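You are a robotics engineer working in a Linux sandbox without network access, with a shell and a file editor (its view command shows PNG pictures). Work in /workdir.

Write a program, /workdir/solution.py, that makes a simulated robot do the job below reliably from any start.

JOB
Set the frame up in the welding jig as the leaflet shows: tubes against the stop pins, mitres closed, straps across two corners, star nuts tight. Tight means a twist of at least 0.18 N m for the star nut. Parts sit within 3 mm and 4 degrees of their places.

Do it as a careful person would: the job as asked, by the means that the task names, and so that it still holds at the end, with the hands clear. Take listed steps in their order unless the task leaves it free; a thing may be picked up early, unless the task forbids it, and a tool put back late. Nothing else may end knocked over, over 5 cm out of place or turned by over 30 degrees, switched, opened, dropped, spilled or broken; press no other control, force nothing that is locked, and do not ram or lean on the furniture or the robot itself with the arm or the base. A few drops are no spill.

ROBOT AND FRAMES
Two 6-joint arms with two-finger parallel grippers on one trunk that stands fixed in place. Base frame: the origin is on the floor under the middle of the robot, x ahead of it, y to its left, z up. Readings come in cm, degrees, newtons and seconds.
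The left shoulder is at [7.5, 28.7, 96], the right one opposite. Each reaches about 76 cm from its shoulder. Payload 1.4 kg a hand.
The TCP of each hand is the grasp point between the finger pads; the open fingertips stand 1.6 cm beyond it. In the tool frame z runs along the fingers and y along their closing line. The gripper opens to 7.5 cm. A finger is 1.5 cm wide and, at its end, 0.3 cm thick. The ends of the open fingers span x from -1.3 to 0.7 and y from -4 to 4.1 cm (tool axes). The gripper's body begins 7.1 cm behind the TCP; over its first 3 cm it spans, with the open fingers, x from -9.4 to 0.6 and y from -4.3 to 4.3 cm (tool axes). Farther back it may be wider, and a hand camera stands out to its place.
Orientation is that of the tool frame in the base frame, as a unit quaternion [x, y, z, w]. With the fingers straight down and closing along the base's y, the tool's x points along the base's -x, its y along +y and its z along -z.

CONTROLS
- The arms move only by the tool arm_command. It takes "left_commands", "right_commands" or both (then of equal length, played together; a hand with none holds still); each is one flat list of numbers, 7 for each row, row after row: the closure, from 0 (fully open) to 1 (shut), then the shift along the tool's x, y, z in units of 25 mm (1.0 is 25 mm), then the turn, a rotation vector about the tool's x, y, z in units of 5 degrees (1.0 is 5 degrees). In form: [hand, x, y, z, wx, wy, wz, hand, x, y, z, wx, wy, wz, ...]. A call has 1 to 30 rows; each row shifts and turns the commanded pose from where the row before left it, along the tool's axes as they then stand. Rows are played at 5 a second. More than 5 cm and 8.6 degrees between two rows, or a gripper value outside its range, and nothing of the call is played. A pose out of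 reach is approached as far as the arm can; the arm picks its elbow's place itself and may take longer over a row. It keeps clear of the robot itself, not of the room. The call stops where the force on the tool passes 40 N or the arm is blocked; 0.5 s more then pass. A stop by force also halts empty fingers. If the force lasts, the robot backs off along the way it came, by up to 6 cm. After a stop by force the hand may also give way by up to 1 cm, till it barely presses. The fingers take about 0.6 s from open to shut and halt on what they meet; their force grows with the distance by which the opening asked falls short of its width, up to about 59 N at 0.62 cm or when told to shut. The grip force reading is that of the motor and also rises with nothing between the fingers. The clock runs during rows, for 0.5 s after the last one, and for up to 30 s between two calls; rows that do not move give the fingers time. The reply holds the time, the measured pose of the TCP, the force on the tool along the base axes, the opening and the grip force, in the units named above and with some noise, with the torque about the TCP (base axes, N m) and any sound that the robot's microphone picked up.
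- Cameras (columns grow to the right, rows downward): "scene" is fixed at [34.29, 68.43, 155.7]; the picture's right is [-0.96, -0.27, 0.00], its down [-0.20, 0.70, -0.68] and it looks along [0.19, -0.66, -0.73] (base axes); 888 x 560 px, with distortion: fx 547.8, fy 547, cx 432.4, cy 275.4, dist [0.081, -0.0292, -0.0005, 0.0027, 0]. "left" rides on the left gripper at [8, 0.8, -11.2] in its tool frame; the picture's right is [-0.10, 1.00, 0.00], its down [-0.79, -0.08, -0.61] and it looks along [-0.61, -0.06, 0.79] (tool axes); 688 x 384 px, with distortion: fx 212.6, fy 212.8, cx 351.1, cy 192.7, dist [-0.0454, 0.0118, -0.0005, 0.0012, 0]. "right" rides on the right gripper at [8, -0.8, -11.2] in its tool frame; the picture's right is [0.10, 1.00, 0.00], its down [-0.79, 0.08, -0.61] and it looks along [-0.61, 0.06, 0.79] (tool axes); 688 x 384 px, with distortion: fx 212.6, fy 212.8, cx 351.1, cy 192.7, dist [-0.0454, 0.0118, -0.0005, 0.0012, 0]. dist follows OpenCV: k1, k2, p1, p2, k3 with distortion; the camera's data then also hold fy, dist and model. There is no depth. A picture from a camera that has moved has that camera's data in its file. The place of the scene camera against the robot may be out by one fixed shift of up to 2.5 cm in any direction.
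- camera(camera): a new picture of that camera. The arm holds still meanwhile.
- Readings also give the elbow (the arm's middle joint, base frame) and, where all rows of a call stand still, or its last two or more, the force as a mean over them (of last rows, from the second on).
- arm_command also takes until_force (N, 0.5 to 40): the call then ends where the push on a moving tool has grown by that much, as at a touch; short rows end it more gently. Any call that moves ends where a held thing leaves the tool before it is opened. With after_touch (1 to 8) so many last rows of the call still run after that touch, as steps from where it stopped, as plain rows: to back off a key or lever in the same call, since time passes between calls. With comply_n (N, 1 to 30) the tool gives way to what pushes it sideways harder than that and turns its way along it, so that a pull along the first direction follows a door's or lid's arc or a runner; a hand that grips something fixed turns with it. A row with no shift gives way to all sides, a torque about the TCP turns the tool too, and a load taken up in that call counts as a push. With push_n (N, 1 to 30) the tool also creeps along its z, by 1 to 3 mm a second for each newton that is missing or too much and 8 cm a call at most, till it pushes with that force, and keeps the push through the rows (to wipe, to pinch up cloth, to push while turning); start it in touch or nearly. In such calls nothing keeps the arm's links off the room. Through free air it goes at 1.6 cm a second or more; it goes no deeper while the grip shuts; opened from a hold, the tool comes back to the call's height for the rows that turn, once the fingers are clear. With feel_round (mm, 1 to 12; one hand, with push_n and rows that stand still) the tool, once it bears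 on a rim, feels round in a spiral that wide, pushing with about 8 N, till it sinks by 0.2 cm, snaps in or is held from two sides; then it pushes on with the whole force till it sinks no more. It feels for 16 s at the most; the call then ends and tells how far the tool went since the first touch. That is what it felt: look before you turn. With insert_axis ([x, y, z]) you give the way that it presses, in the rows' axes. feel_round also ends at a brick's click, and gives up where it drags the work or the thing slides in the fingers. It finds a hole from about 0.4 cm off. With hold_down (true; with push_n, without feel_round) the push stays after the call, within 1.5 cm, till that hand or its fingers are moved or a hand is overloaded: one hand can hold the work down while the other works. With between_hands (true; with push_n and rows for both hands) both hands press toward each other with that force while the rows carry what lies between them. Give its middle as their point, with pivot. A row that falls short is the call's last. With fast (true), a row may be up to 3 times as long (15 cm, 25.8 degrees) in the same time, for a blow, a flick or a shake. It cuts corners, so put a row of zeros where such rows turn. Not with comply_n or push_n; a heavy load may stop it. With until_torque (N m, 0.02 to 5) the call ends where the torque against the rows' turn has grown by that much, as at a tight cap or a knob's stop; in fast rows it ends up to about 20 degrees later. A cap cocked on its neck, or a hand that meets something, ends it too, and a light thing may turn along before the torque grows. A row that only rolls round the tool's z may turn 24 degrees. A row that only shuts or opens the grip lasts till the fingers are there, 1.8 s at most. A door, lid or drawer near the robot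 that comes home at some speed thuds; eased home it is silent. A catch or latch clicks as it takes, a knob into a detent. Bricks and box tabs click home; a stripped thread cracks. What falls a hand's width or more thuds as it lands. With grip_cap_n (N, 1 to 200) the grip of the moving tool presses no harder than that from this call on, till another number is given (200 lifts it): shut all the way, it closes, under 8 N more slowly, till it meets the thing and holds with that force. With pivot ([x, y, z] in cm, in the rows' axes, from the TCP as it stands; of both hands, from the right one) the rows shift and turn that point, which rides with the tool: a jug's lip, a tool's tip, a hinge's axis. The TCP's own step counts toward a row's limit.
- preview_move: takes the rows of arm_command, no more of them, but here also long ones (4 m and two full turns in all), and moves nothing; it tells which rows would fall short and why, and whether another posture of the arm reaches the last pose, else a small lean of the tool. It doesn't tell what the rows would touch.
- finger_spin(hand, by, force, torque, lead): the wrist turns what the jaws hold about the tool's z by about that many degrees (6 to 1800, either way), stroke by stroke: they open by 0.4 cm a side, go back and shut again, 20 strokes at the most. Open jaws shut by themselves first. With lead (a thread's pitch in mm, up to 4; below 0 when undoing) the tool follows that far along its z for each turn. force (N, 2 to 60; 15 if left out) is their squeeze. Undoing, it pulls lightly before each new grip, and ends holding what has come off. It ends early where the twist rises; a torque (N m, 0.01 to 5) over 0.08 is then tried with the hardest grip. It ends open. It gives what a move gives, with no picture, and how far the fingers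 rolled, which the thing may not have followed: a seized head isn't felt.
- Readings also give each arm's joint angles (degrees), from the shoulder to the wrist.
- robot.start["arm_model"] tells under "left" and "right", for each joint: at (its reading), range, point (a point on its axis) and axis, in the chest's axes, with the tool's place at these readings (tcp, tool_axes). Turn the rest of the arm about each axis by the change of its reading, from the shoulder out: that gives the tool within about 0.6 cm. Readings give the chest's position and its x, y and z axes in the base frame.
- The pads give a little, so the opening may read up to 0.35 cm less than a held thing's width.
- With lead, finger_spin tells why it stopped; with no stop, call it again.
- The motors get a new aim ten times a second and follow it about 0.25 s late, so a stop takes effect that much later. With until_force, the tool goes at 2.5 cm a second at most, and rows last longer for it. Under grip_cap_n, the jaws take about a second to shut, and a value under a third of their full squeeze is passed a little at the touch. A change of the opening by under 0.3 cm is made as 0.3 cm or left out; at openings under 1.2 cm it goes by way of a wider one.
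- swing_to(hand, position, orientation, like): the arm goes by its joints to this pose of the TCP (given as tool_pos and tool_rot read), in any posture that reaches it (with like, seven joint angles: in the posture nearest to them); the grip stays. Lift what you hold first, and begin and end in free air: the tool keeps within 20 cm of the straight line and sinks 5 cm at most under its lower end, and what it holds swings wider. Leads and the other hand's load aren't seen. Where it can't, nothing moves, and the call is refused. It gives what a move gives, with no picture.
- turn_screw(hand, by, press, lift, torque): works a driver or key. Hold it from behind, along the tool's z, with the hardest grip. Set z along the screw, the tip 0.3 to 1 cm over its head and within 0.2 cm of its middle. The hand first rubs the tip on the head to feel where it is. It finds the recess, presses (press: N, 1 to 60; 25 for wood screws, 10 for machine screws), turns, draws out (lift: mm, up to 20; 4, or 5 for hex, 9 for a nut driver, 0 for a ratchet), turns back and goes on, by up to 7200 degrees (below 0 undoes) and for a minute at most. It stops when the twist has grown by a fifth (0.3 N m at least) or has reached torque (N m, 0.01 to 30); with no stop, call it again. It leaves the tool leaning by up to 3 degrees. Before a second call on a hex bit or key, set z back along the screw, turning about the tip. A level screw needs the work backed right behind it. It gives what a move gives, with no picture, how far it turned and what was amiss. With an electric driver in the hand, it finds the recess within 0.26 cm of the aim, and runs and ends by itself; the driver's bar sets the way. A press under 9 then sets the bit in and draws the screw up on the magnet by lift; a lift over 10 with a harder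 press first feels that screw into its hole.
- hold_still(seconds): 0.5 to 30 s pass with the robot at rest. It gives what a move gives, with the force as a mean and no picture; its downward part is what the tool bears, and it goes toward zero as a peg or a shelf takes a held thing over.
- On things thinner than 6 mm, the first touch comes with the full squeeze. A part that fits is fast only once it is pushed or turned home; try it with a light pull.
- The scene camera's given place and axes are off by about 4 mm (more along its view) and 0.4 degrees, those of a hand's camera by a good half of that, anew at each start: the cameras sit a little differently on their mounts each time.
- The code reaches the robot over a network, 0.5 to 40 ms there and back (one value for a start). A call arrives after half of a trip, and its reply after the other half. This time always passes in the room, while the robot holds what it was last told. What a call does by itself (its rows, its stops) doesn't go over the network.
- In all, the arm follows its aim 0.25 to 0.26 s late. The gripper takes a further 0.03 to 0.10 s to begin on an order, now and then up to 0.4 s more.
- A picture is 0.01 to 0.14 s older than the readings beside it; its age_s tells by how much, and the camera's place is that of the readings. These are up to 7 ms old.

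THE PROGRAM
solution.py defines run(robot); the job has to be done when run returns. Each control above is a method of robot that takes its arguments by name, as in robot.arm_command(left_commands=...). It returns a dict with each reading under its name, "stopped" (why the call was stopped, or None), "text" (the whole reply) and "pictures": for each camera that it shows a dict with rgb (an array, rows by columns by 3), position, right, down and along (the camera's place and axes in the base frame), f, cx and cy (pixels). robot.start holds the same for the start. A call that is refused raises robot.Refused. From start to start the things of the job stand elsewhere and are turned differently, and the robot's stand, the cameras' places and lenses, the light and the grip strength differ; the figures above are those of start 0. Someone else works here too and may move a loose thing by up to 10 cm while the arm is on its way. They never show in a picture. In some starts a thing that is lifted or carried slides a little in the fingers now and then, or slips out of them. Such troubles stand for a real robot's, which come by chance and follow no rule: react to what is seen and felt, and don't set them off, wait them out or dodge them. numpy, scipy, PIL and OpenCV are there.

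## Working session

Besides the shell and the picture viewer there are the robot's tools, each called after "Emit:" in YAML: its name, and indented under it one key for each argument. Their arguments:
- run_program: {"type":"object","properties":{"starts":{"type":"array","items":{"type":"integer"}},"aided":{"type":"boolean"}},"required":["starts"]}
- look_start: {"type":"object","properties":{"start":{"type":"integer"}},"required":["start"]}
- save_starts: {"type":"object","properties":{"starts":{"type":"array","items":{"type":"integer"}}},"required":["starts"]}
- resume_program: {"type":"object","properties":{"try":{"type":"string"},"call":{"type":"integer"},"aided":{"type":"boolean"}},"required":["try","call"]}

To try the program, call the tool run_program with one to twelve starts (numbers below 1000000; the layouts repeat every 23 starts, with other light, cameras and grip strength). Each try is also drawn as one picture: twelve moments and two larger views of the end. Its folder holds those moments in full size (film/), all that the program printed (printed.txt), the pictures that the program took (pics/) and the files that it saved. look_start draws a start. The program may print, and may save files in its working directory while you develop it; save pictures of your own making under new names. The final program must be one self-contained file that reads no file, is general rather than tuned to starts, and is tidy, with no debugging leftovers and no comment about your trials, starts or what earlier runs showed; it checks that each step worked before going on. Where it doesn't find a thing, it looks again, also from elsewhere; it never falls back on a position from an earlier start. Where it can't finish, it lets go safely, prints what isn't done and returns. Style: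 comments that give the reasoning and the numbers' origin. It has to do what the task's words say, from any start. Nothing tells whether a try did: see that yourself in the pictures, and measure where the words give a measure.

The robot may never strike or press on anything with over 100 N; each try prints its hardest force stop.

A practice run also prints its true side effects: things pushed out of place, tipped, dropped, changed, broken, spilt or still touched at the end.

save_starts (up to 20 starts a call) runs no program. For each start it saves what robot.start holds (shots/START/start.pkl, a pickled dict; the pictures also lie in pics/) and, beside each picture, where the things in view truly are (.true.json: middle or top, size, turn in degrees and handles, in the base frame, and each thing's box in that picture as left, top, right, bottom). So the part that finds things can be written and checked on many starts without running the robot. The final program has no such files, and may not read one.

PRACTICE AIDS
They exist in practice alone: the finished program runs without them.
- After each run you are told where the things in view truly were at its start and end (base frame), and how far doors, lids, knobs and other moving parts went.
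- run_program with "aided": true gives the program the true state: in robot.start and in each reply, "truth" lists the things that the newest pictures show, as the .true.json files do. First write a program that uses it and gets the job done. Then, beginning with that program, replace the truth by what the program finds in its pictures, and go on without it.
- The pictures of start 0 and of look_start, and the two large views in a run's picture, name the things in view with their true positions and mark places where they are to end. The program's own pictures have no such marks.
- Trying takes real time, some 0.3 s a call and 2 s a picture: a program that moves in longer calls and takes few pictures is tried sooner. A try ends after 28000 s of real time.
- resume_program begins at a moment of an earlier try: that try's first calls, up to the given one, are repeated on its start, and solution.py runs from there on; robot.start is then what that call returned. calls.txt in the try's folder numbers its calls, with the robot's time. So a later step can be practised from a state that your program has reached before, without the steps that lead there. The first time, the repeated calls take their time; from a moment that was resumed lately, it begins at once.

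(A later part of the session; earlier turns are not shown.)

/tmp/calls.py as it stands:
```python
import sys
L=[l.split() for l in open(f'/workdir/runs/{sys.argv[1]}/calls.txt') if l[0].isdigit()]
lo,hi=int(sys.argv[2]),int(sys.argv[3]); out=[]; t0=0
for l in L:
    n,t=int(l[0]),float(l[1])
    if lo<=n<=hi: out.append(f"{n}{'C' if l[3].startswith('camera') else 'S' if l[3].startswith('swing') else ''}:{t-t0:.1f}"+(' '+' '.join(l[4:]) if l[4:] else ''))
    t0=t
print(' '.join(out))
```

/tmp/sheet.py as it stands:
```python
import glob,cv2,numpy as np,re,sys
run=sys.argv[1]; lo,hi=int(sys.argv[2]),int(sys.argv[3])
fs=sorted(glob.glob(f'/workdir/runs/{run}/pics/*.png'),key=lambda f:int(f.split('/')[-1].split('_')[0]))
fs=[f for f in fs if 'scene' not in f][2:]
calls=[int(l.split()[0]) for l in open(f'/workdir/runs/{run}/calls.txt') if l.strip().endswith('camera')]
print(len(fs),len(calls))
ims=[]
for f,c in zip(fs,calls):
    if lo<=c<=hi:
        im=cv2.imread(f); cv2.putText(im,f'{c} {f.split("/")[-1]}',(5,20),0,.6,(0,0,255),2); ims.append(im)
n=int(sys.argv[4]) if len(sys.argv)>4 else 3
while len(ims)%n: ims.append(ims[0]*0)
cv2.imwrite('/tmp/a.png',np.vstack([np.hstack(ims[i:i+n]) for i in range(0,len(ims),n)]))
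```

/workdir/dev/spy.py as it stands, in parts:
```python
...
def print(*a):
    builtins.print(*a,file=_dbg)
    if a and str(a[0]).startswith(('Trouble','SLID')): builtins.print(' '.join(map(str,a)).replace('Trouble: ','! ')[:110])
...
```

View /workdir/runs/063_start231/film.png

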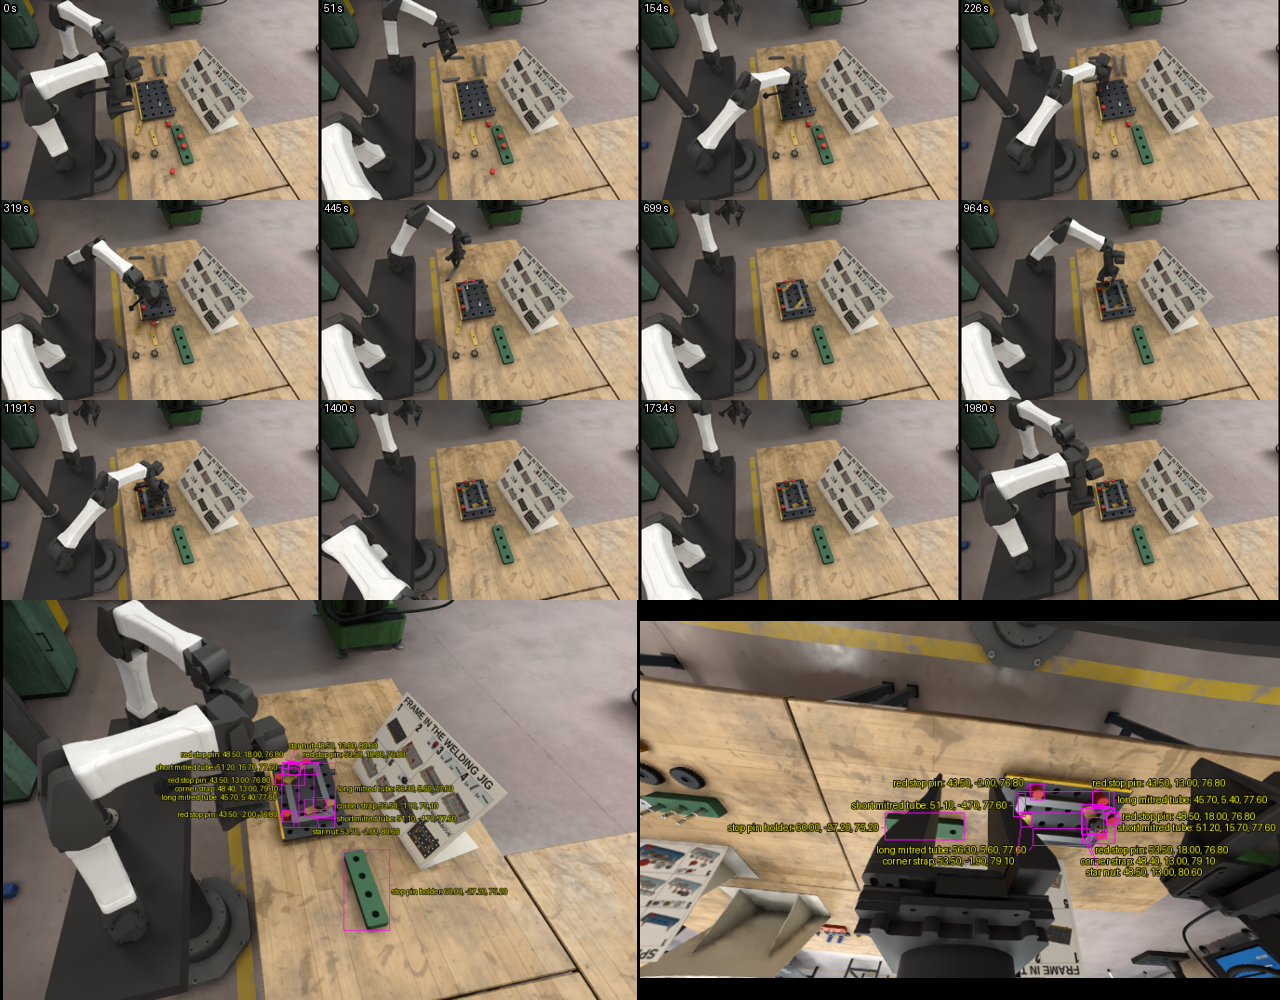

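```bash
cd /workdir && python3 /tmp/sheet.py 063_start231 458 627 2
```

```text
188 188
```

View /tmp/a.png

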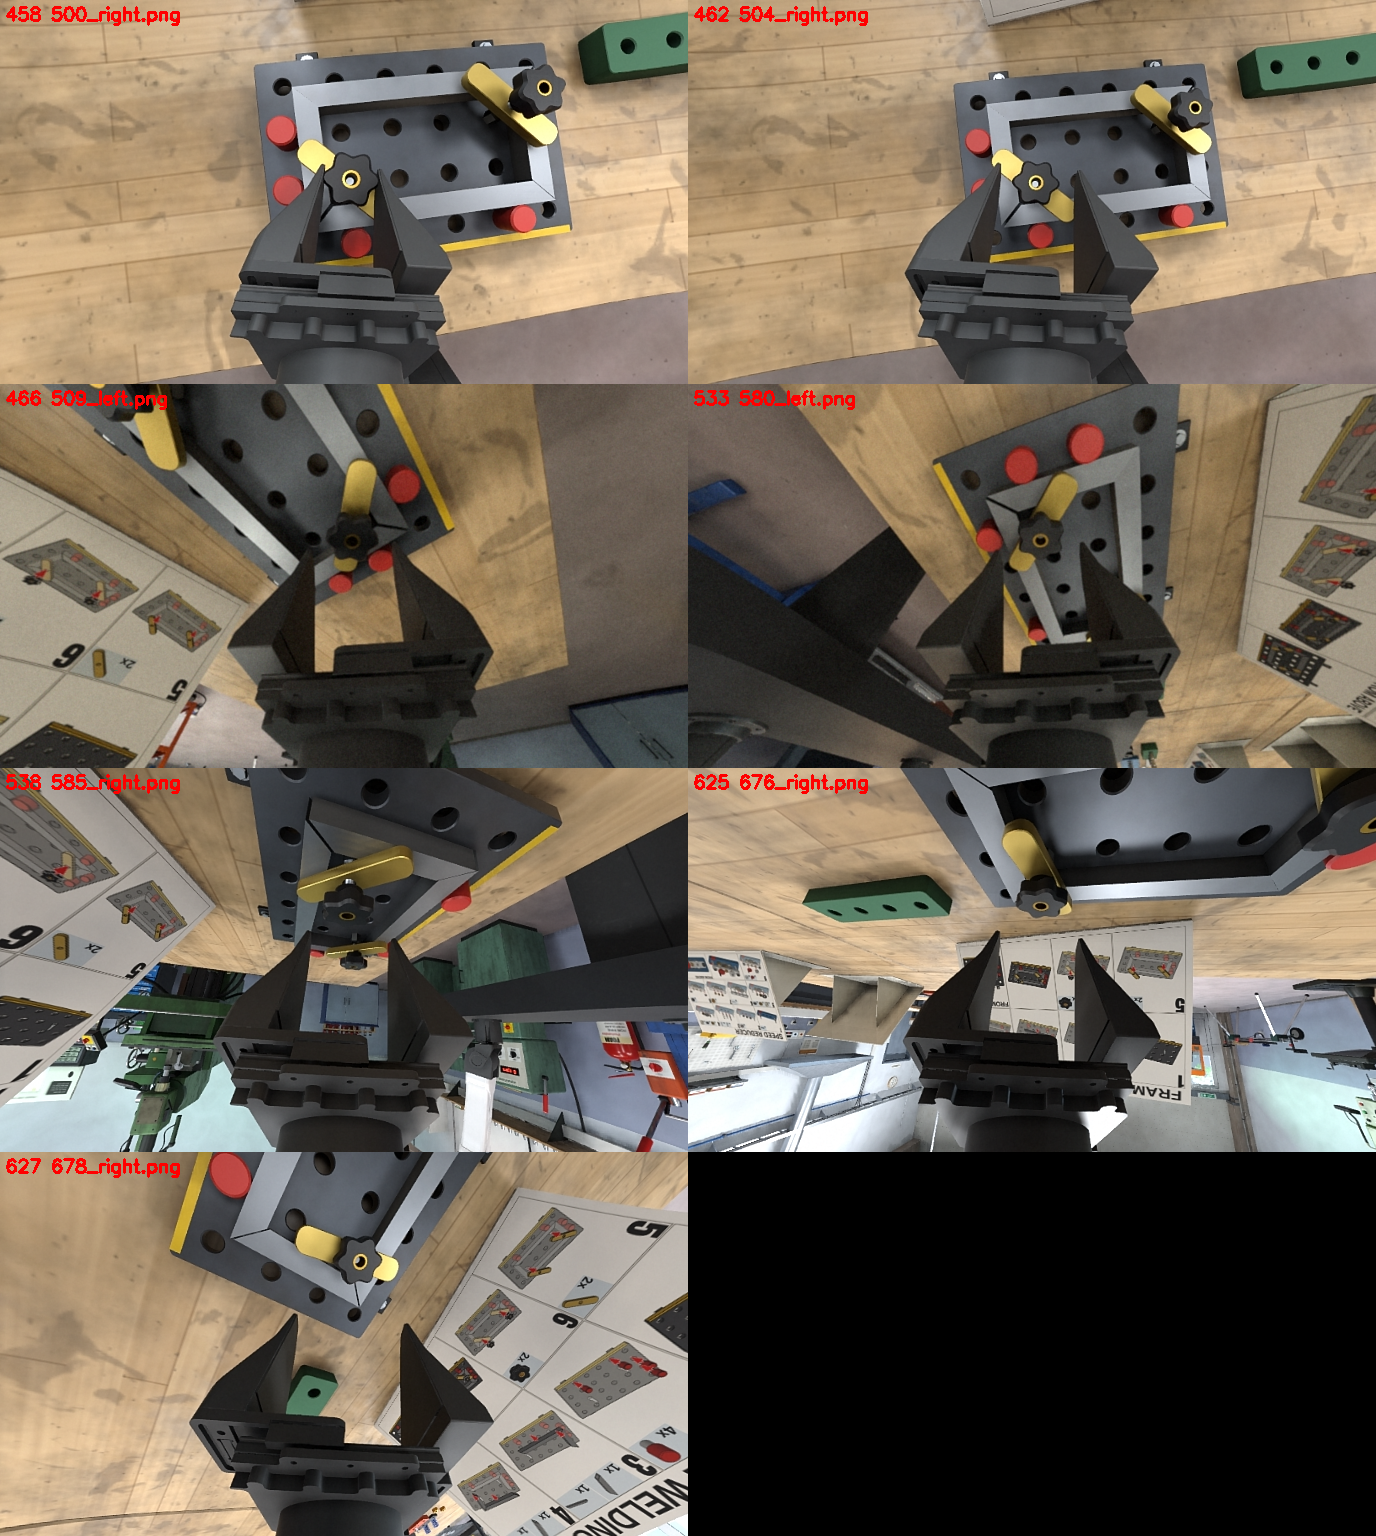

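```bash
cd /workdir && python3 /tmp/calls.py 063_start238 330 581; sed -n 36,120p src/40_plan.py; cat > solution.py <<'E'
def run(robot):
    r=robot.start
    print({k:r[k] for k in r if k.startswith('right_')})
    robot.hold_still(seconds=0.5)
    raise SystemError('probe only')
E
```

```text
330C:0.1 331:1.8 332:0.9 333:1.6 334:1.1 335:1.8 336C:0.0 337:3.9 338C:0.0 339:1.2 340:1.1 341:1.2 342:1.3 343:1.7 344C:0.1 345C:0.1 346:1.2 347:0.7 348:1.7 349C:0.1 350:6.3 351C:0.1 352:6.5 353:6.7 354:2.9 355C:0.0 356:6.8 357:3.4 358C:0.0 359:7.0 360:5.4 361C:0.1 362:1.2 363:1.7 364:1.1 365:1.2 366:1.1 367:1.5 368:1.7 369C:0.1 370:6.6 371:5.6 372C:0.0 373:1.4 374:1.3 375:1.1 376:1.2 377:1.1 378:1.2 379:1.3 380:1.1 381C:0.1 382:1.2 383:0.9 384:1.9 385C:0.0 386:8.3 387:5.3 388C:0.1 389:1.2 390:1.7 391:1.2 392:1.1 393:1.2 394:1.4 395:1.8 396C:0.0 397:6.7 398:5.6 399C:0.1 400:1.4 401:1.1 402:1.2 403:1.1 404:1.4 405:1.1 406C:0.0 407:1.2 408:1.0 409:1.7 410C:0.0 411:7.1 412:4.1 413:6.1 414C:0.0 415:1.7 416:1.5 417:6.3 418:1.2 419:0.9 420:6.4 421:1.1 422:1.5 423:6.3 424:1.2 425:0.7 426:6.4 427:0.9 428:6.4 429:1.1 430:0.9 431:6.4 432:1.5 433:6.3 434:0.9 435:6.4 436:1.4 437:6.4 438:0.9 439:6.4 440:1.4 441:6.4 442:0.9 443:6.4 444:1.4 445:6.4 446:0.9 447:6.4 448:0.9 449:6.3 450:1.0 451:6.3 452:1.5 453:6.4 454:0.9 455:6.3 456:1.5 457:6.3 458:1.0 459:6.3 460:1.5 461:6.3 462:1.0 463:6.3 464:1.5 465:6.4 466:1.0 467:6.3 468:1.5 469:5.5 470:1.3 471:1.3 472:1.4 473:1.1 474:1.0 475:1.7 476C:0.1 477:7.1 478:1.3 479:6.7 480:1.7 481C:0.0 482:1.3 483:1.2 484:1.6 485:1.5 486:5.1 487:1.2 488:0.9 489:5.1 490:1.2 491:1.4 492:5.2 493:1.2 494:0.9 495:5.1 496:1.5 497:5.1 498:1.2 499:0.9 500:5.2 501:1.3 502:1.5 503:5.1 504:1.0 505:5.1 506:1.5 507:5.1 508:1.0 509:5.1 510:1.5 511:5.1 512:1.0 513:5.1 514:1.5 515:5.1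 516:1.0 517:5.1 518:1.5 519:5.1 520:1.0 521:5.1 522:1.5 523:5.1 524:1.0 525:5.1 526:1.5 527:5.1 528:1.0 529:5.1 530:1.5 531:5.2 532:1.0 533:5.1 534:1.5 535:5.1 536:1.8 537:5.2 538:1.4 539:5.2 540:0.9 541:5.3 542:1.4 543:5.2 544:0.9 545:5.2 546:1.4 547:5.2 548:1.1 549:5.2 550:1.4 551:5.2 552:0.7 553:5.2 554:1.4 555:2.5 556:1.4 557:1.3 558:1.3 559:1.4 560:1.3 561:1.4 562:1.3 563:1.2 564:0.9 565:1.7 566C:0.1 567:5.9 568C:0.0 569:6.5 570:6.7 571:2.5 572C:0.1 573:6.7 574:2.8 575C:0.0 576:1.6 577:0.8 578:1.7 579:6.4 580S:1.9 581S:1.8
        return (abs(self.under(points)[..., [0, 4]] - level) < 0.01).all((-1, -2))


PAD = np.array([-0.1, 0, 0.9])      # the point between the pads that goes to a thing's middle
HOVER = 3.5                         # lifts a pin out of its hole and a strap off its stud

# The fingers close across the thing's y, at (x, 0, z).  They may pitch about that line (above 0
# with the camera low), tilt sideways, and stay so much shallower than they could go.
Grip = namedtuple("Grip", "width pitch tilt x z shallow cost", defaults=(0,) * 6)


class Grips:
    """The ways to hold a kind of thing; the fingertips stay spare cm over its underside.

    A flat thing rolls in a tilted grip till it is square to the pads, and is then held shallowly.
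    One that has fallen over is put down as far round as the hand can lean, and topples the rest.
    """

    def __init__(self, kind, spare, ways, period=None):
        ends = (0, 180) if kind.period == 360 else (0,)
        self.width, pitch, tilt, x, z, shallow, self.cost, end = np.array([(*way, end) for way in ways for end in ends]).T
        self.middle, self.spare = np.c_[x, 0 * x, z], spare
        self.alike = pose(turn(2, np.arange(0, 360, period or kind.period)))
        self.rolls = (tilt != 0) & (abs(tilt) < 45)
        self.topples = (np.maximum(abs(pitch), abs(tilt)) > 60) & (kind is not PIN)

        def poses(pitch, tilt):
            R = turn(0, tilt) @ turn(1, 180 - pitch)
            return pose(turn(2, end)) @ pose(R, self.middle - R @ PAD)

        leaning = np.where(self.topples, (np.clip(pitch, -35, 45), np.clip(tilt, -60, 60)), (pitch, tilt * ~self.rolls))
        self.taking, self.holding = (poses(pitch, tilt), shallow), (poses(*leaning), shallow + 0.5 * self.rolls)

    def tools(self, part, taking=True):
        """The tool's poses for every grip and like turn of a part, and how far the ground raised each."""
        poses, shallow = self.taking if taking else self.holding
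        T = part.T @ self.alike @ poses[:, None]
        lowest = [apply(part.T, prism.corners)[:, 2].min() for prism in part.kind.prisms]
        floor = max(lowest[0] + self.spare, min(lowest) + 0.15)
        tips = apply(T, box((FINGER[0, 1], FINGER_FRONT), 0, FINGERTIP))[..., 2].min(-1)
        raised = np.maximum(floor - tips + abs(T[..., 2, 1]) * (self.width[:, None] / 2 + 0.6), 0)
        return shifted(T, (raised + shallow[:, None])[..., None] * UP), raised


def tilted(width, places, tilts=(9, 18, 26, 33)):
    """Grips that only serve to fetch a far thing nearer, or at 90 degrees to roll a tube back."""
    return [Grip(width, pitch, side * tilt, x, cost=(wrap(tilt, 90) / 25) ** 2) for pitch in PITCHES
            for tilt in tilts for side in (-1, 1) for x in places]


PITCHES = range(-30, 60, 10)
GRIPS = {
    # A far pin is held at the top of its head, which lifts the camera; a lying one may be held by its ends.
    PIN: Grips(PIN, 0.3, [Grip(2.48, pitch) for pitch in range(-135, 136, 5)]
               + [Grip(2.48, pitch, shallow=0.6, cost=0.5) for pitch in range(-60, 61, 5)]
               + [Grip(2.48, pitch, z=1.1, cost=0.9) for pitch in np.arange(45, 66, 2.5)]
               + [Grip(4.4, tilt=tilt, z=-1, cost=0.4) for tilt in (-90, 90)]),
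    # Held 4 cm off its middle, a long tube shows the camera one of its ends.
    LONG: Grips(LONG, 0.35, [Grip(2, pitch, x=x, cost=abs(x + 4) / 15) for pitch in PITCHES
                             for x in (2, -1, -2.5, -4, -6)] + tilted(2, (4, 0, -4, -7)) + tilted(2, (4, 0, -4), [90])),
    # The finger has to pass between two stop pins, so the short tube's grips lie close together.
    SHORT: Grips(SHORT, 0.35, [Grip(2, pitch, x=x, shallow=shallow, cost=shallow / 4 + abs(x) / 20) for pitch in PITCHES
                               for x in (-2, -1, -0.6, -0.3, 0, 0.3, 0.6, 1, 2) for shallow in (0, 0.55)]
                 + tilted(2, (-3, 0, 3)) + tilted(2, (-2, 0, 2), [90])),
    STRAP: Grips(STRAP, 0.15, [Grip(2.15, pitch, x=x, cost=abs(x) / 10) for pitch in PITCHES
                               for x in (-3.5, -2.5, -1.2, 0, 1.2, 2.5, 3.5)] + tilted(2.15, (-3, 0, 3), (9, 18))),
    # The pads bridge the star's notches, so it is gripped like a disc.  One that lies on its back
    # where no leaning hand has room is, as a last resort, fetched into the open as it is.
    NUT: Grips(NUT, -0.3, [Grip(NUT_WIDTH, pitch) for pitch in range(-45, 60, 5)]
               + [Grip(NUT_WIDTH, side * pitch, cost=pitch / 25) for side in (-1, 1)
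                  for pitch in (75, 90, 105, 115, 125, 130, 135)]
               + [Grip(NUT_WIDTH, pitch, cost=11) for pitch in (-170, -150, 160, 180)], period=6),
}


class Stop:
    """A pose at which a part rests on its way, with the cost of each arm's grips on it there.

    A cost of 1 is as bad as putting the part down once more for a new grip.
    """

    def __init__(self, arms, part, mishaps, first=False, last=False):
        self.part, self.grips, self.first, self.room = part, GRIPS[part.kind], first, None
        tools, raised = self.grips.tools(part, first)
        lean = np.degrees(np.arccos(np.clip(-tools[..., 2, 2], -1, 1)))
```

Emit:
resume_program:
  try: "063_start231"
  call: 594

```text
start 231: the program crashed; ended at 1201 s after 1 calls; force stops 0; side effects: wj knob is still touched; picture: runs/064_start231/film.png
truly, at the start (base frame, cm): red stop pin middle [55.7, -13.8, 75.2], turned -1.0 degrees; red stop pin middle [59.6, -24.7, 76.7], turned -89.0 degrees; red stop pin middle [59.7, -29.8, 76.7], turned -89.0 degrees; red stop pin middle [50.9, -40.3, 76.2], turned 140.0 degrees; long mitred tube middle [65.3, 36.1, 75.0], turned 82.0 degrees; long mitred tube middle [59.4, 36.8, 75.0], turned -94.0 degrees; short mitred tube middle [46.2, 49.3, 75.0], turned -7.0 degrees; short mitred tube middle [39.4, 25.3, 75.0], turned -178.0 degrees; corner strap middle [39.1, -12.5, 74.5], turned -115.0 degrees; corner strap middle [45.9, -20.5, 74.5], turned -85.0 degrees; star nut middle [35.2, -28.8, 75.0], turned 136.0 degrees; star nut middle [44.6, -29.7, 75.0], turned 123.0 degrees; stop pin holder middle [59.7, -27.3, 75.2], turned -89.0 degrees
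truly, at the end (base frame, cm): red stop pin middle [43.5, -2.0, 76.8], turned 144.0 degrees; long mitred tube middle [56.3, 5.6, 77.6], turned 90.0 degrees; long mitred tube middle [45.7, 5.4, 77.6], turned -90.0 degrees; short mitred tube middle [51.0, -4.7, 77.6], turned 0.0 degrees; short mitred tube middle [51.2, 15.7, 77.6], turned -180.0 degrees; corner strap middle [48.4, 13.0, 79.1], turned -135.0 degrees; corner strap middle [53.6, -2.0, 79.1], turned -135.0 degrees; star nut middle [48.5, 13.0, 80.6], turned -48.0 degrees; star nut middle [53.5, -2.0, 80.9], turned 96.0 degrees; stop pin holder middle [60.0, -27.2, 75.2], turned -89.0 degrees; welding jig leaflet middle [82.4, -2.8, 87.3], turned -80.0 degrees
{'right_tool_pos': [53.94, -1.87, 82.91], 'right_tool_rot': [0.738, -0.592, -0.225, -0.232], 'right_contact_force': [2.7, 1.2, -0.3], 'right_mean force': [1.22, 0.51, 0.31], 'right_ft_torque': [-0.09, -0.14, -0.02], 'right_opening': 3.69, 'right_gripper_force': 52.6, 'right_joint angles': [24.0, 63.6, 0.0, 44.2, 58.3, 54.5, -74.1], 'right_elbow': [29.4, -19.59, 107.71]}
Traceback (most recent call last):
  File "solution.py", line 5, in run
    raise SystemError('probe only')
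SystemError: probe only
```

```bash
cd /workdir && python3 /tmp/calls.py 063_start238 40 330
```

```text
40:34.7 41C:0.1 42:1.2 43:2.0 44:1.0 45:1.7 46C:0.0 47:6.1 48C:0.1 49:1.2 50:1.1 51:1.2 52:1.1 53:1.4 54:3.9 55:1.4 56C:0.0 57:1.2 58:1.0 59:1.7 60C:0.1 61:7.4 62C:0.0 63:1.2 64:1.8 65:0.9 66:1.7 67C:0.1 68:4.7 69C:0.0 70:1.2 71:1.2 72:1.3 73:1.6 74C:0.0 75:1.2 76:0.9 77:1.8 78C:0.0 79:8.4 80C:0.0 81:1.3 82:1.1 83:1.8 84:1.1 85:1.3 86:0.9 87:1.8 88C:0.0 89:6.3 90C:0.0 91:1.2 92:1.2 93:1.1 94:1.3 95:1.6 96:1.2 97:1.2 98:0.9 99:1.8 100C:0.0 101:8.4 102:3.5 103C:0.0 104:1.8 105:1.0 106:1.7 107C:0.0 108:6.8 109:0.9 110C:0.0 111:1.2 112:1.5 113:1.5 114C:0.0 115:1.2 116:1.0 117:1.7 118C:0.1 119:8.2 120:0.7 121C:0.1 122:1.9 123:1.1 124:1.4 125:0.9 126:1.8 127C:0.0 128:6.7 129:1.1 130C:0.1 131:1.3 132:1.2 133:1.4 134:3.9 135:1.4 136C:0.0 137:1.2 138:0.7 139:1.8 140C:0.0 141:10.2 142:3.2 143:4.2 144C:0.0 145:1.2 146:1.7 147:1.0 148:1.7 149C:0.0 150:4.9 151C:0.0 152:1.2 153:1.2 154:1.7 155:1.2 156C:0.0 157:1.2 158:1.2 159:1.1 160C:0.0 161:1.2 162:1.0 163:1.7 164C:0.0 165:6.7 166C:0.0 167:1.3 168:1.1 169:1.1 170:1.8 171:1.1 172:1.2 173:1.2 174:0.9 175:1.7 176:4.9 177C:0.0 178:2.5 179C:0.0 180:3.8 181C:0.0 182:3.9 183C:0.0 184:1.8 185:0.9 186:2.1 187C:0.0 188:4.7 189C:0.0 190:1.2 191:1.1 192:1.6 193:1.1 194C:0.1 195:1.4 196:1.1 197C:0.1 198:1.2 199:0.9 200:1.9 201C:0.0 202:5.9 203C:0.0 204:1.9 205:1.3 206:0.9 207:1.9 208C:0.0 209:6.7 210:3.7 211C:0.1 212:1.2 213:1.6 214:1.1 215:1.2 216:0.9 217:1.8 218C:0.0 219:6.7 220:3.4 221C:0.0 222:1.2 223:2.0 224:1.1 225:0.9 226:1.8 227C:0.0 228:5.3 229C:0.0 230:1.3 231:1.1 232:1.6 233:1.1 234C:0.0 235:1.2 236:1.4 237:1.2 238C:0.0 239:1.2 240:0.9 241:1.8 242C:0.0 243:9.3 244C:0.0 245:1.9 246:1.2 247:0.9 248:1.8 249C:0.0 250:4.7 251C:0.0 252:1.2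 253:1.8 254:1.3 255:1.3 256:1.2 257:0.9 258:1.8 259C:0.0 260:6.8 261:3.3 262C:0.0 263:1.2 264:1.9 265:0.9 266:1.8 267C:0.0 268:5.7 269C:0.0 270:1.2 271:1.2 272:1.1 273:1.6 274:1.3 275:1.4 276C:0.0 277:1.4 278:1.3 279:1.4 280:1.3 281C:0.1 282:1.6 283:1.5 284:1.6 285:1.5 286C:0.1 287:1.2 288:1.0 289:1.7 290C:0.0 291:6.8 292:1.8 293:6.6 294:0.8 295C:0.0 296:5.2 297C:0.0 298:6.8 299:1.6 300:6.7 301:1.9 302C:0.0 303:6.8 304:2.9 305C:0.0 306:8.1 307C:0.0 308:1.2 309:1.2 310:1.7 311:0.9 312:1.8 313C:0.0 314:4.8 315C:0.0 316:1.2 317:1.2 318:1.1 319:1.3 320:1.6 321C:0.0 322C:0.1 323:1.2 324:1.0 325:1.7 326C:0.0 327:6.8 328:6.7 329:1.9 330C:0.1
```

Emit:
resume_program:
  try: "063_start231"
  call: 614

```text
start 231: the program crashed; ended at 1259 s after 1 calls; force stops 0; side effects: wj knob is still touched; picture: runs/065_start231/film.png
truly, at the start (base frame, cm): red stop pin middle [55.7, -13.8, 75.2], turned -1.0 degrees; red stop pin middle [59.6, -24.7, 76.7], turned -89.0 degrees; red stop pin middle [59.7, -29.8, 76.7], turned -89.0 degrees; red stop pin middle [50.9, -40.3, 76.2], turned 140.0 degrees; long mitred tube middle [65.3, 36.1, 75.0], turned 82.0 degrees; long mitred tube middle [59.4, 36.8, 75.0], turned -94.0 degrees; short mitred tube middle [46.2, 49.3, 75.0], turned -7.0 degrees; short mitred tube middle [39.4, 25.3, 75.0], turned -178.0 degrees; corner strap middle [39.1, -12.5, 74.5], turned -115.0 degrees; corner strap middle [45.9, -20.5, 74.5], turned -85.0 degrees; star nut middle [35.2, -28.8, 75.0], turned 136.0 degrees; star nut middle [44.6, -29.7, 75.0], turned 123.0 degrees; stop pin holder middle [59.7, -27.3, 75.2], turned -89.0 degrees
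truly, at the end (base frame, cm): red stop pin middle [43.5, -2.0, 76.8], turned 144.0 degrees; long mitred tube middle [56.3, 5.6, 77.6], turned 90.0 degrees; long mitred tube middle [45.7, 5.4, 77.6], turned -90.0 degrees; short mitred tube middle [51.1, -4.7, 77.6], turned 0.0 degrees; short mitred tube middle [51.2, 15.7, 77.6], turned -180.0 degrees; corner strap middle [48.4, 13.0, 79.1], turned -135.0 degrees; corner strap middle [53.5, -1.9, 79.1], turned -167.0 degrees; star nut middle [48.5, 13.0, 80.6], turned -48.0 degrees; star nut middle [53.5, -2.0, 80.7], turned -89.0 degrees; stop pin holder middle [60.0, -27.2, 75.2], turned -89.0 degrees; welding jig leaflet middle [82.4, -2.8, 87.3], turned -80.0 degrees
{'right_tool_pos': [53.92, -1.92, 83.43], 'right_tool_rot': [0.738, -0.591, -0.228, -0.234], 'right_contact_force': [-0.7, 0.3, -0.2], 'right_mean force': [0.02, 0.06, 0.17], 'right_ft_torque': [0.01, -0.05, 0.02], 'right_opening': 3.61, 'right_gripper_force': 52.9, 'right_joint angles': [23.8, 63.3, 0.0, 43.8, 59.1, 54.1, -74.3], 'right_elbow': [29.4, -19.69, 107.91]}
Traceback (most recent call last):
  File "solution.py", line 5, in run
    raise SystemError('probe only')
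SystemError: probe only
```

```bash
cd /workdir && cp /tmp/final_063.py solution.py
```

```text
(no output)
```

```bash
cd /workdir && python3 /tmp/sheet.py 063_start238 166 183 2 && python3 - <<'E'
import cv2,numpy as np,subprocess
a=cv2.imread('/tmp/a.png'); a=np.hstack([a[:384,:688],a[768:1152,:688]])
subprocess.run('python3 /tmp/sheet.py 063_start231 671 700 2',shell=True)
b=cv2.imread('/tmp/a.png'); print(b.shape)
cv2.imwrite('/tmp/a.png',np.vstack([a,np.hstack([b[768:1152,:688],b[1152:1536,688:]])]))
E
sed -n 120,215p src/40_plan.py; sed -n '/^def flat_guesses/,/^def pin_guesses/p' src/25_find.py
```

```text
115 115
188 188
(1920, 1376, 3)
        lean = np.degrees(np.arccos(np.clip(-tools[..., 2, 2], -1, 1)))
        # Raised any farther, the fingertips would not get past the middle of a pin or the edge of a tube.
        possible = raised < ((0.8 if first else 0.45) if part.kind is PIN else 1.1 if first else np.inf)
        if first:                       # no finger gets under a thing
            possible &= abs(tools[..., 2, 1]) < 0.6
        # Leaning any more, the camera or the gripper's body is on the bench.
        possible &= (lean < 66) & ~((self.grips.rolls | self.grips.topples) & last)[:, None]
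        self.cost = np.full((len(arms),) + lean.shape, np.inf, np.float32)
        T = tools[possible]
        for cost, arm in zip(self.cost, arms):
            play = np.minimum(arm.play(T), arm.play(shifted(T, HOVER * UP)) + 1)
            cost[possible] = np.where(play > 2, 0.6 * ramp(-play, -9, -2) ** 2, np.inf)
        self.cost += 0.3 * (lean / 45) ** 2 + self.grips.cost[:, None] / 2 + 3 * np.maximum(raised - 0.3, 0)
        for arm, T in mishaps:          # what has failed here is shunned, and so is all within 25 degrees of it
            if norm(T[:3, 3] - part.place) < 8:
                alike = (tools[..., :3, :3] * T[:3, :3]).sum((-1, -2)) > 1 + 2 * np.cos(25 * DEG)
                self.cost[arms.index(arm)] += 0.7 * alike

    @property
    def tools(self):
        """Worked out anew when asked for, as a thousand stops' poses would fill the memory."""
        return self.grips.tools(self.part, self.first)[0]

    def measure(self, relief):
        """Adds the cost of tight room, for fingers that stand 3 mm off the part."""
        self.room = np.full(self.cost.shape[1:], -0.2)
        for width in np.unique(self.grips.width):
            chosen = np.isfinite(self.cost).any(0) & (self.grips.width == width)[:, None]
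            points = hand_points(width + 0.6)
            self.room[chosen] = [relief.room(apply(T, points)) for T in self.tools[chosen]]
        self.cost += np.interp(self.room, (-0.2, 0, 0.2, 0.4, 0.6, 1.0), (1e6, 1.5, 0.7, 0.35, 0.15, 0))

    def opening(self, grip, like):
        """How wide the fingers open here: from 3 mm to 8 mm off the part, as the room allows."""
        return self.grips.width[grip] + np.clip(0.3 + self.room[grip, like], 0.6, 1.6)


def cheapest_legs(stops, goals):
    """The cheapest way from the first stop to one of the next few: (cost, [(from, arm, grip, to)]).

    Every leg costs 1 besides its grip's cost at both ends; four legs are the most.
    """
    cost = np.array([stop.cost.min(-1).ravel() for stop in stops])
    ahead = np.full(len(stops), np.inf)
    ahead[1:1 + goals] = 0
    grip, then = np.zeros(len(stops), int), np.zeros(len(stops), int)
    for _ in range(4):
        putting = cost + ahead[:, None]
        putting[0] = np.inf
        taking = 1 + cost + putting.min(0)
        better = taking.min(1) < ahead
        ahead[better], grip[better] = taking.min(1)[better], taking.argmin(1)[better]
        then[better] = putting.argmin(0)[grip[better]]
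    legs, at = [], 0
    while 0 < ahead[at] < 1e5:
        legs.append((stops[at], *divmod(grip[at], stops[0].cost.shape[1]), stops[then[at]]))
        at = then[at]
    return ahead[0], legs


def plan_legs(arms, part, goals, rests, relief, mishaps):
    """The legs that bring a part to one of the goals, by way of some of the rests if need be."""
    stops = [Stop(arms, part, mishaps, first=True)] + [Stop(arms, Part(part.kind, T), mishaps, last=True) for T in goals]
    for detours in (False, True):
        if detours:
            for T in rests():
                stops.append(Stop(arms, Part(part.kind, T), mishaps))
                # What slips within a hand's breadth of the bench's edge may bounce off it.
                stops[-1].cost += 0.25 * (relief.under(T[:3, 3] + 6 * circle(4))[:, 0] < 0).any()
        # Room is slow to measure, so that is done only for the stops of the best way so far.
        while True:
            cost, legs = cheapest_legs(stops, len(goals))
            unmeasured = {stop for leg in legs for stop in (leg[0], leg[3]) if stop.room is None}
            if not unmeasured:
                break
            for stop in unmeasured:
                stop.measure(relief)
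        if cost < 2.2:          # no detour can be cheaper than this
            break
    return cost, legs


def resting_places(kind, relief, bench):
    """Poses at which a part can be put down for a new grip: bench holds the spots to choose from."""
    if kind is PIN:
        turns = pose(turn(2, np.arange(0, 360, 30)) @ turn(1, 90), 1.24 * UP)
        places = [flat(*hole + 1.2 * UP) for hole in HOLES if relief.room(hole[None] + 0.1 * UP) > 2]
    else:
        turns, places = pose(turn(2, np.arange(0, kind.period, 30)), -kind.bottom * UP), []
    for spot in bench:
        level = relief.under(spot)[0]
        T = shifted(turns, spot + level * UP)
        # On the plate a lying pin would roll into a hole.
        if level == 0 or (abs(level - PLATE_TOP) < 0.01 and kind is not PIN):
            places += list(T[relief.bears(apply(T, kind.points), level)])
    return places
def flat_guesses(views, kind, others, middle, reach, dropped):
    """Poses of a flat thing with their priors: on the bench, and once dropped also rolled over or on other things."""
    level, aslant = [np.eye(3)], [turn(1, pitch) for pitch in (-12, 0, 12)]
    if dropped and kind in TUBES:
        level += [turn(0, 90), turn(0, -90)]
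        aslant = [pitched @ rolled for pitched in aslant for rolled in level]
    elif dropped and kind is NUT:   # it comes to rest on its back, on its rim, or on rim and boss
        level, aslant = level + [turn(0, 180)], slanted(20, 120) + slanted(45, 45) + slanted(90, 45) + slanted(160, 120)
    guesses = []
    for support in (0, 1.3, PLATE_TOP, PLATE_TOP + 2) if dropped else (0,):
        spots = flat_spots(views, kind, others, middle, reach, support)
        if kind is NUT and support == PLATE_TOP:
            spots += [flat(*spot, support - kind.bottom, yaw) for spot in stray_spots(views, others) for yaw in (0, 30)]
        for T in spots:
            if support == 0 or support >= PLATE_TOP and over_plate(T[:3, 3]):
                guesses += [(T @ pose(R), RESTING) for R in level]
            if support or dropped and kind is NUT:
                guesses += [(T @ pose(R), TUMBLED) for R in aslant]
    return guesses


def pin_guesses(views, others, middle, reach):
```

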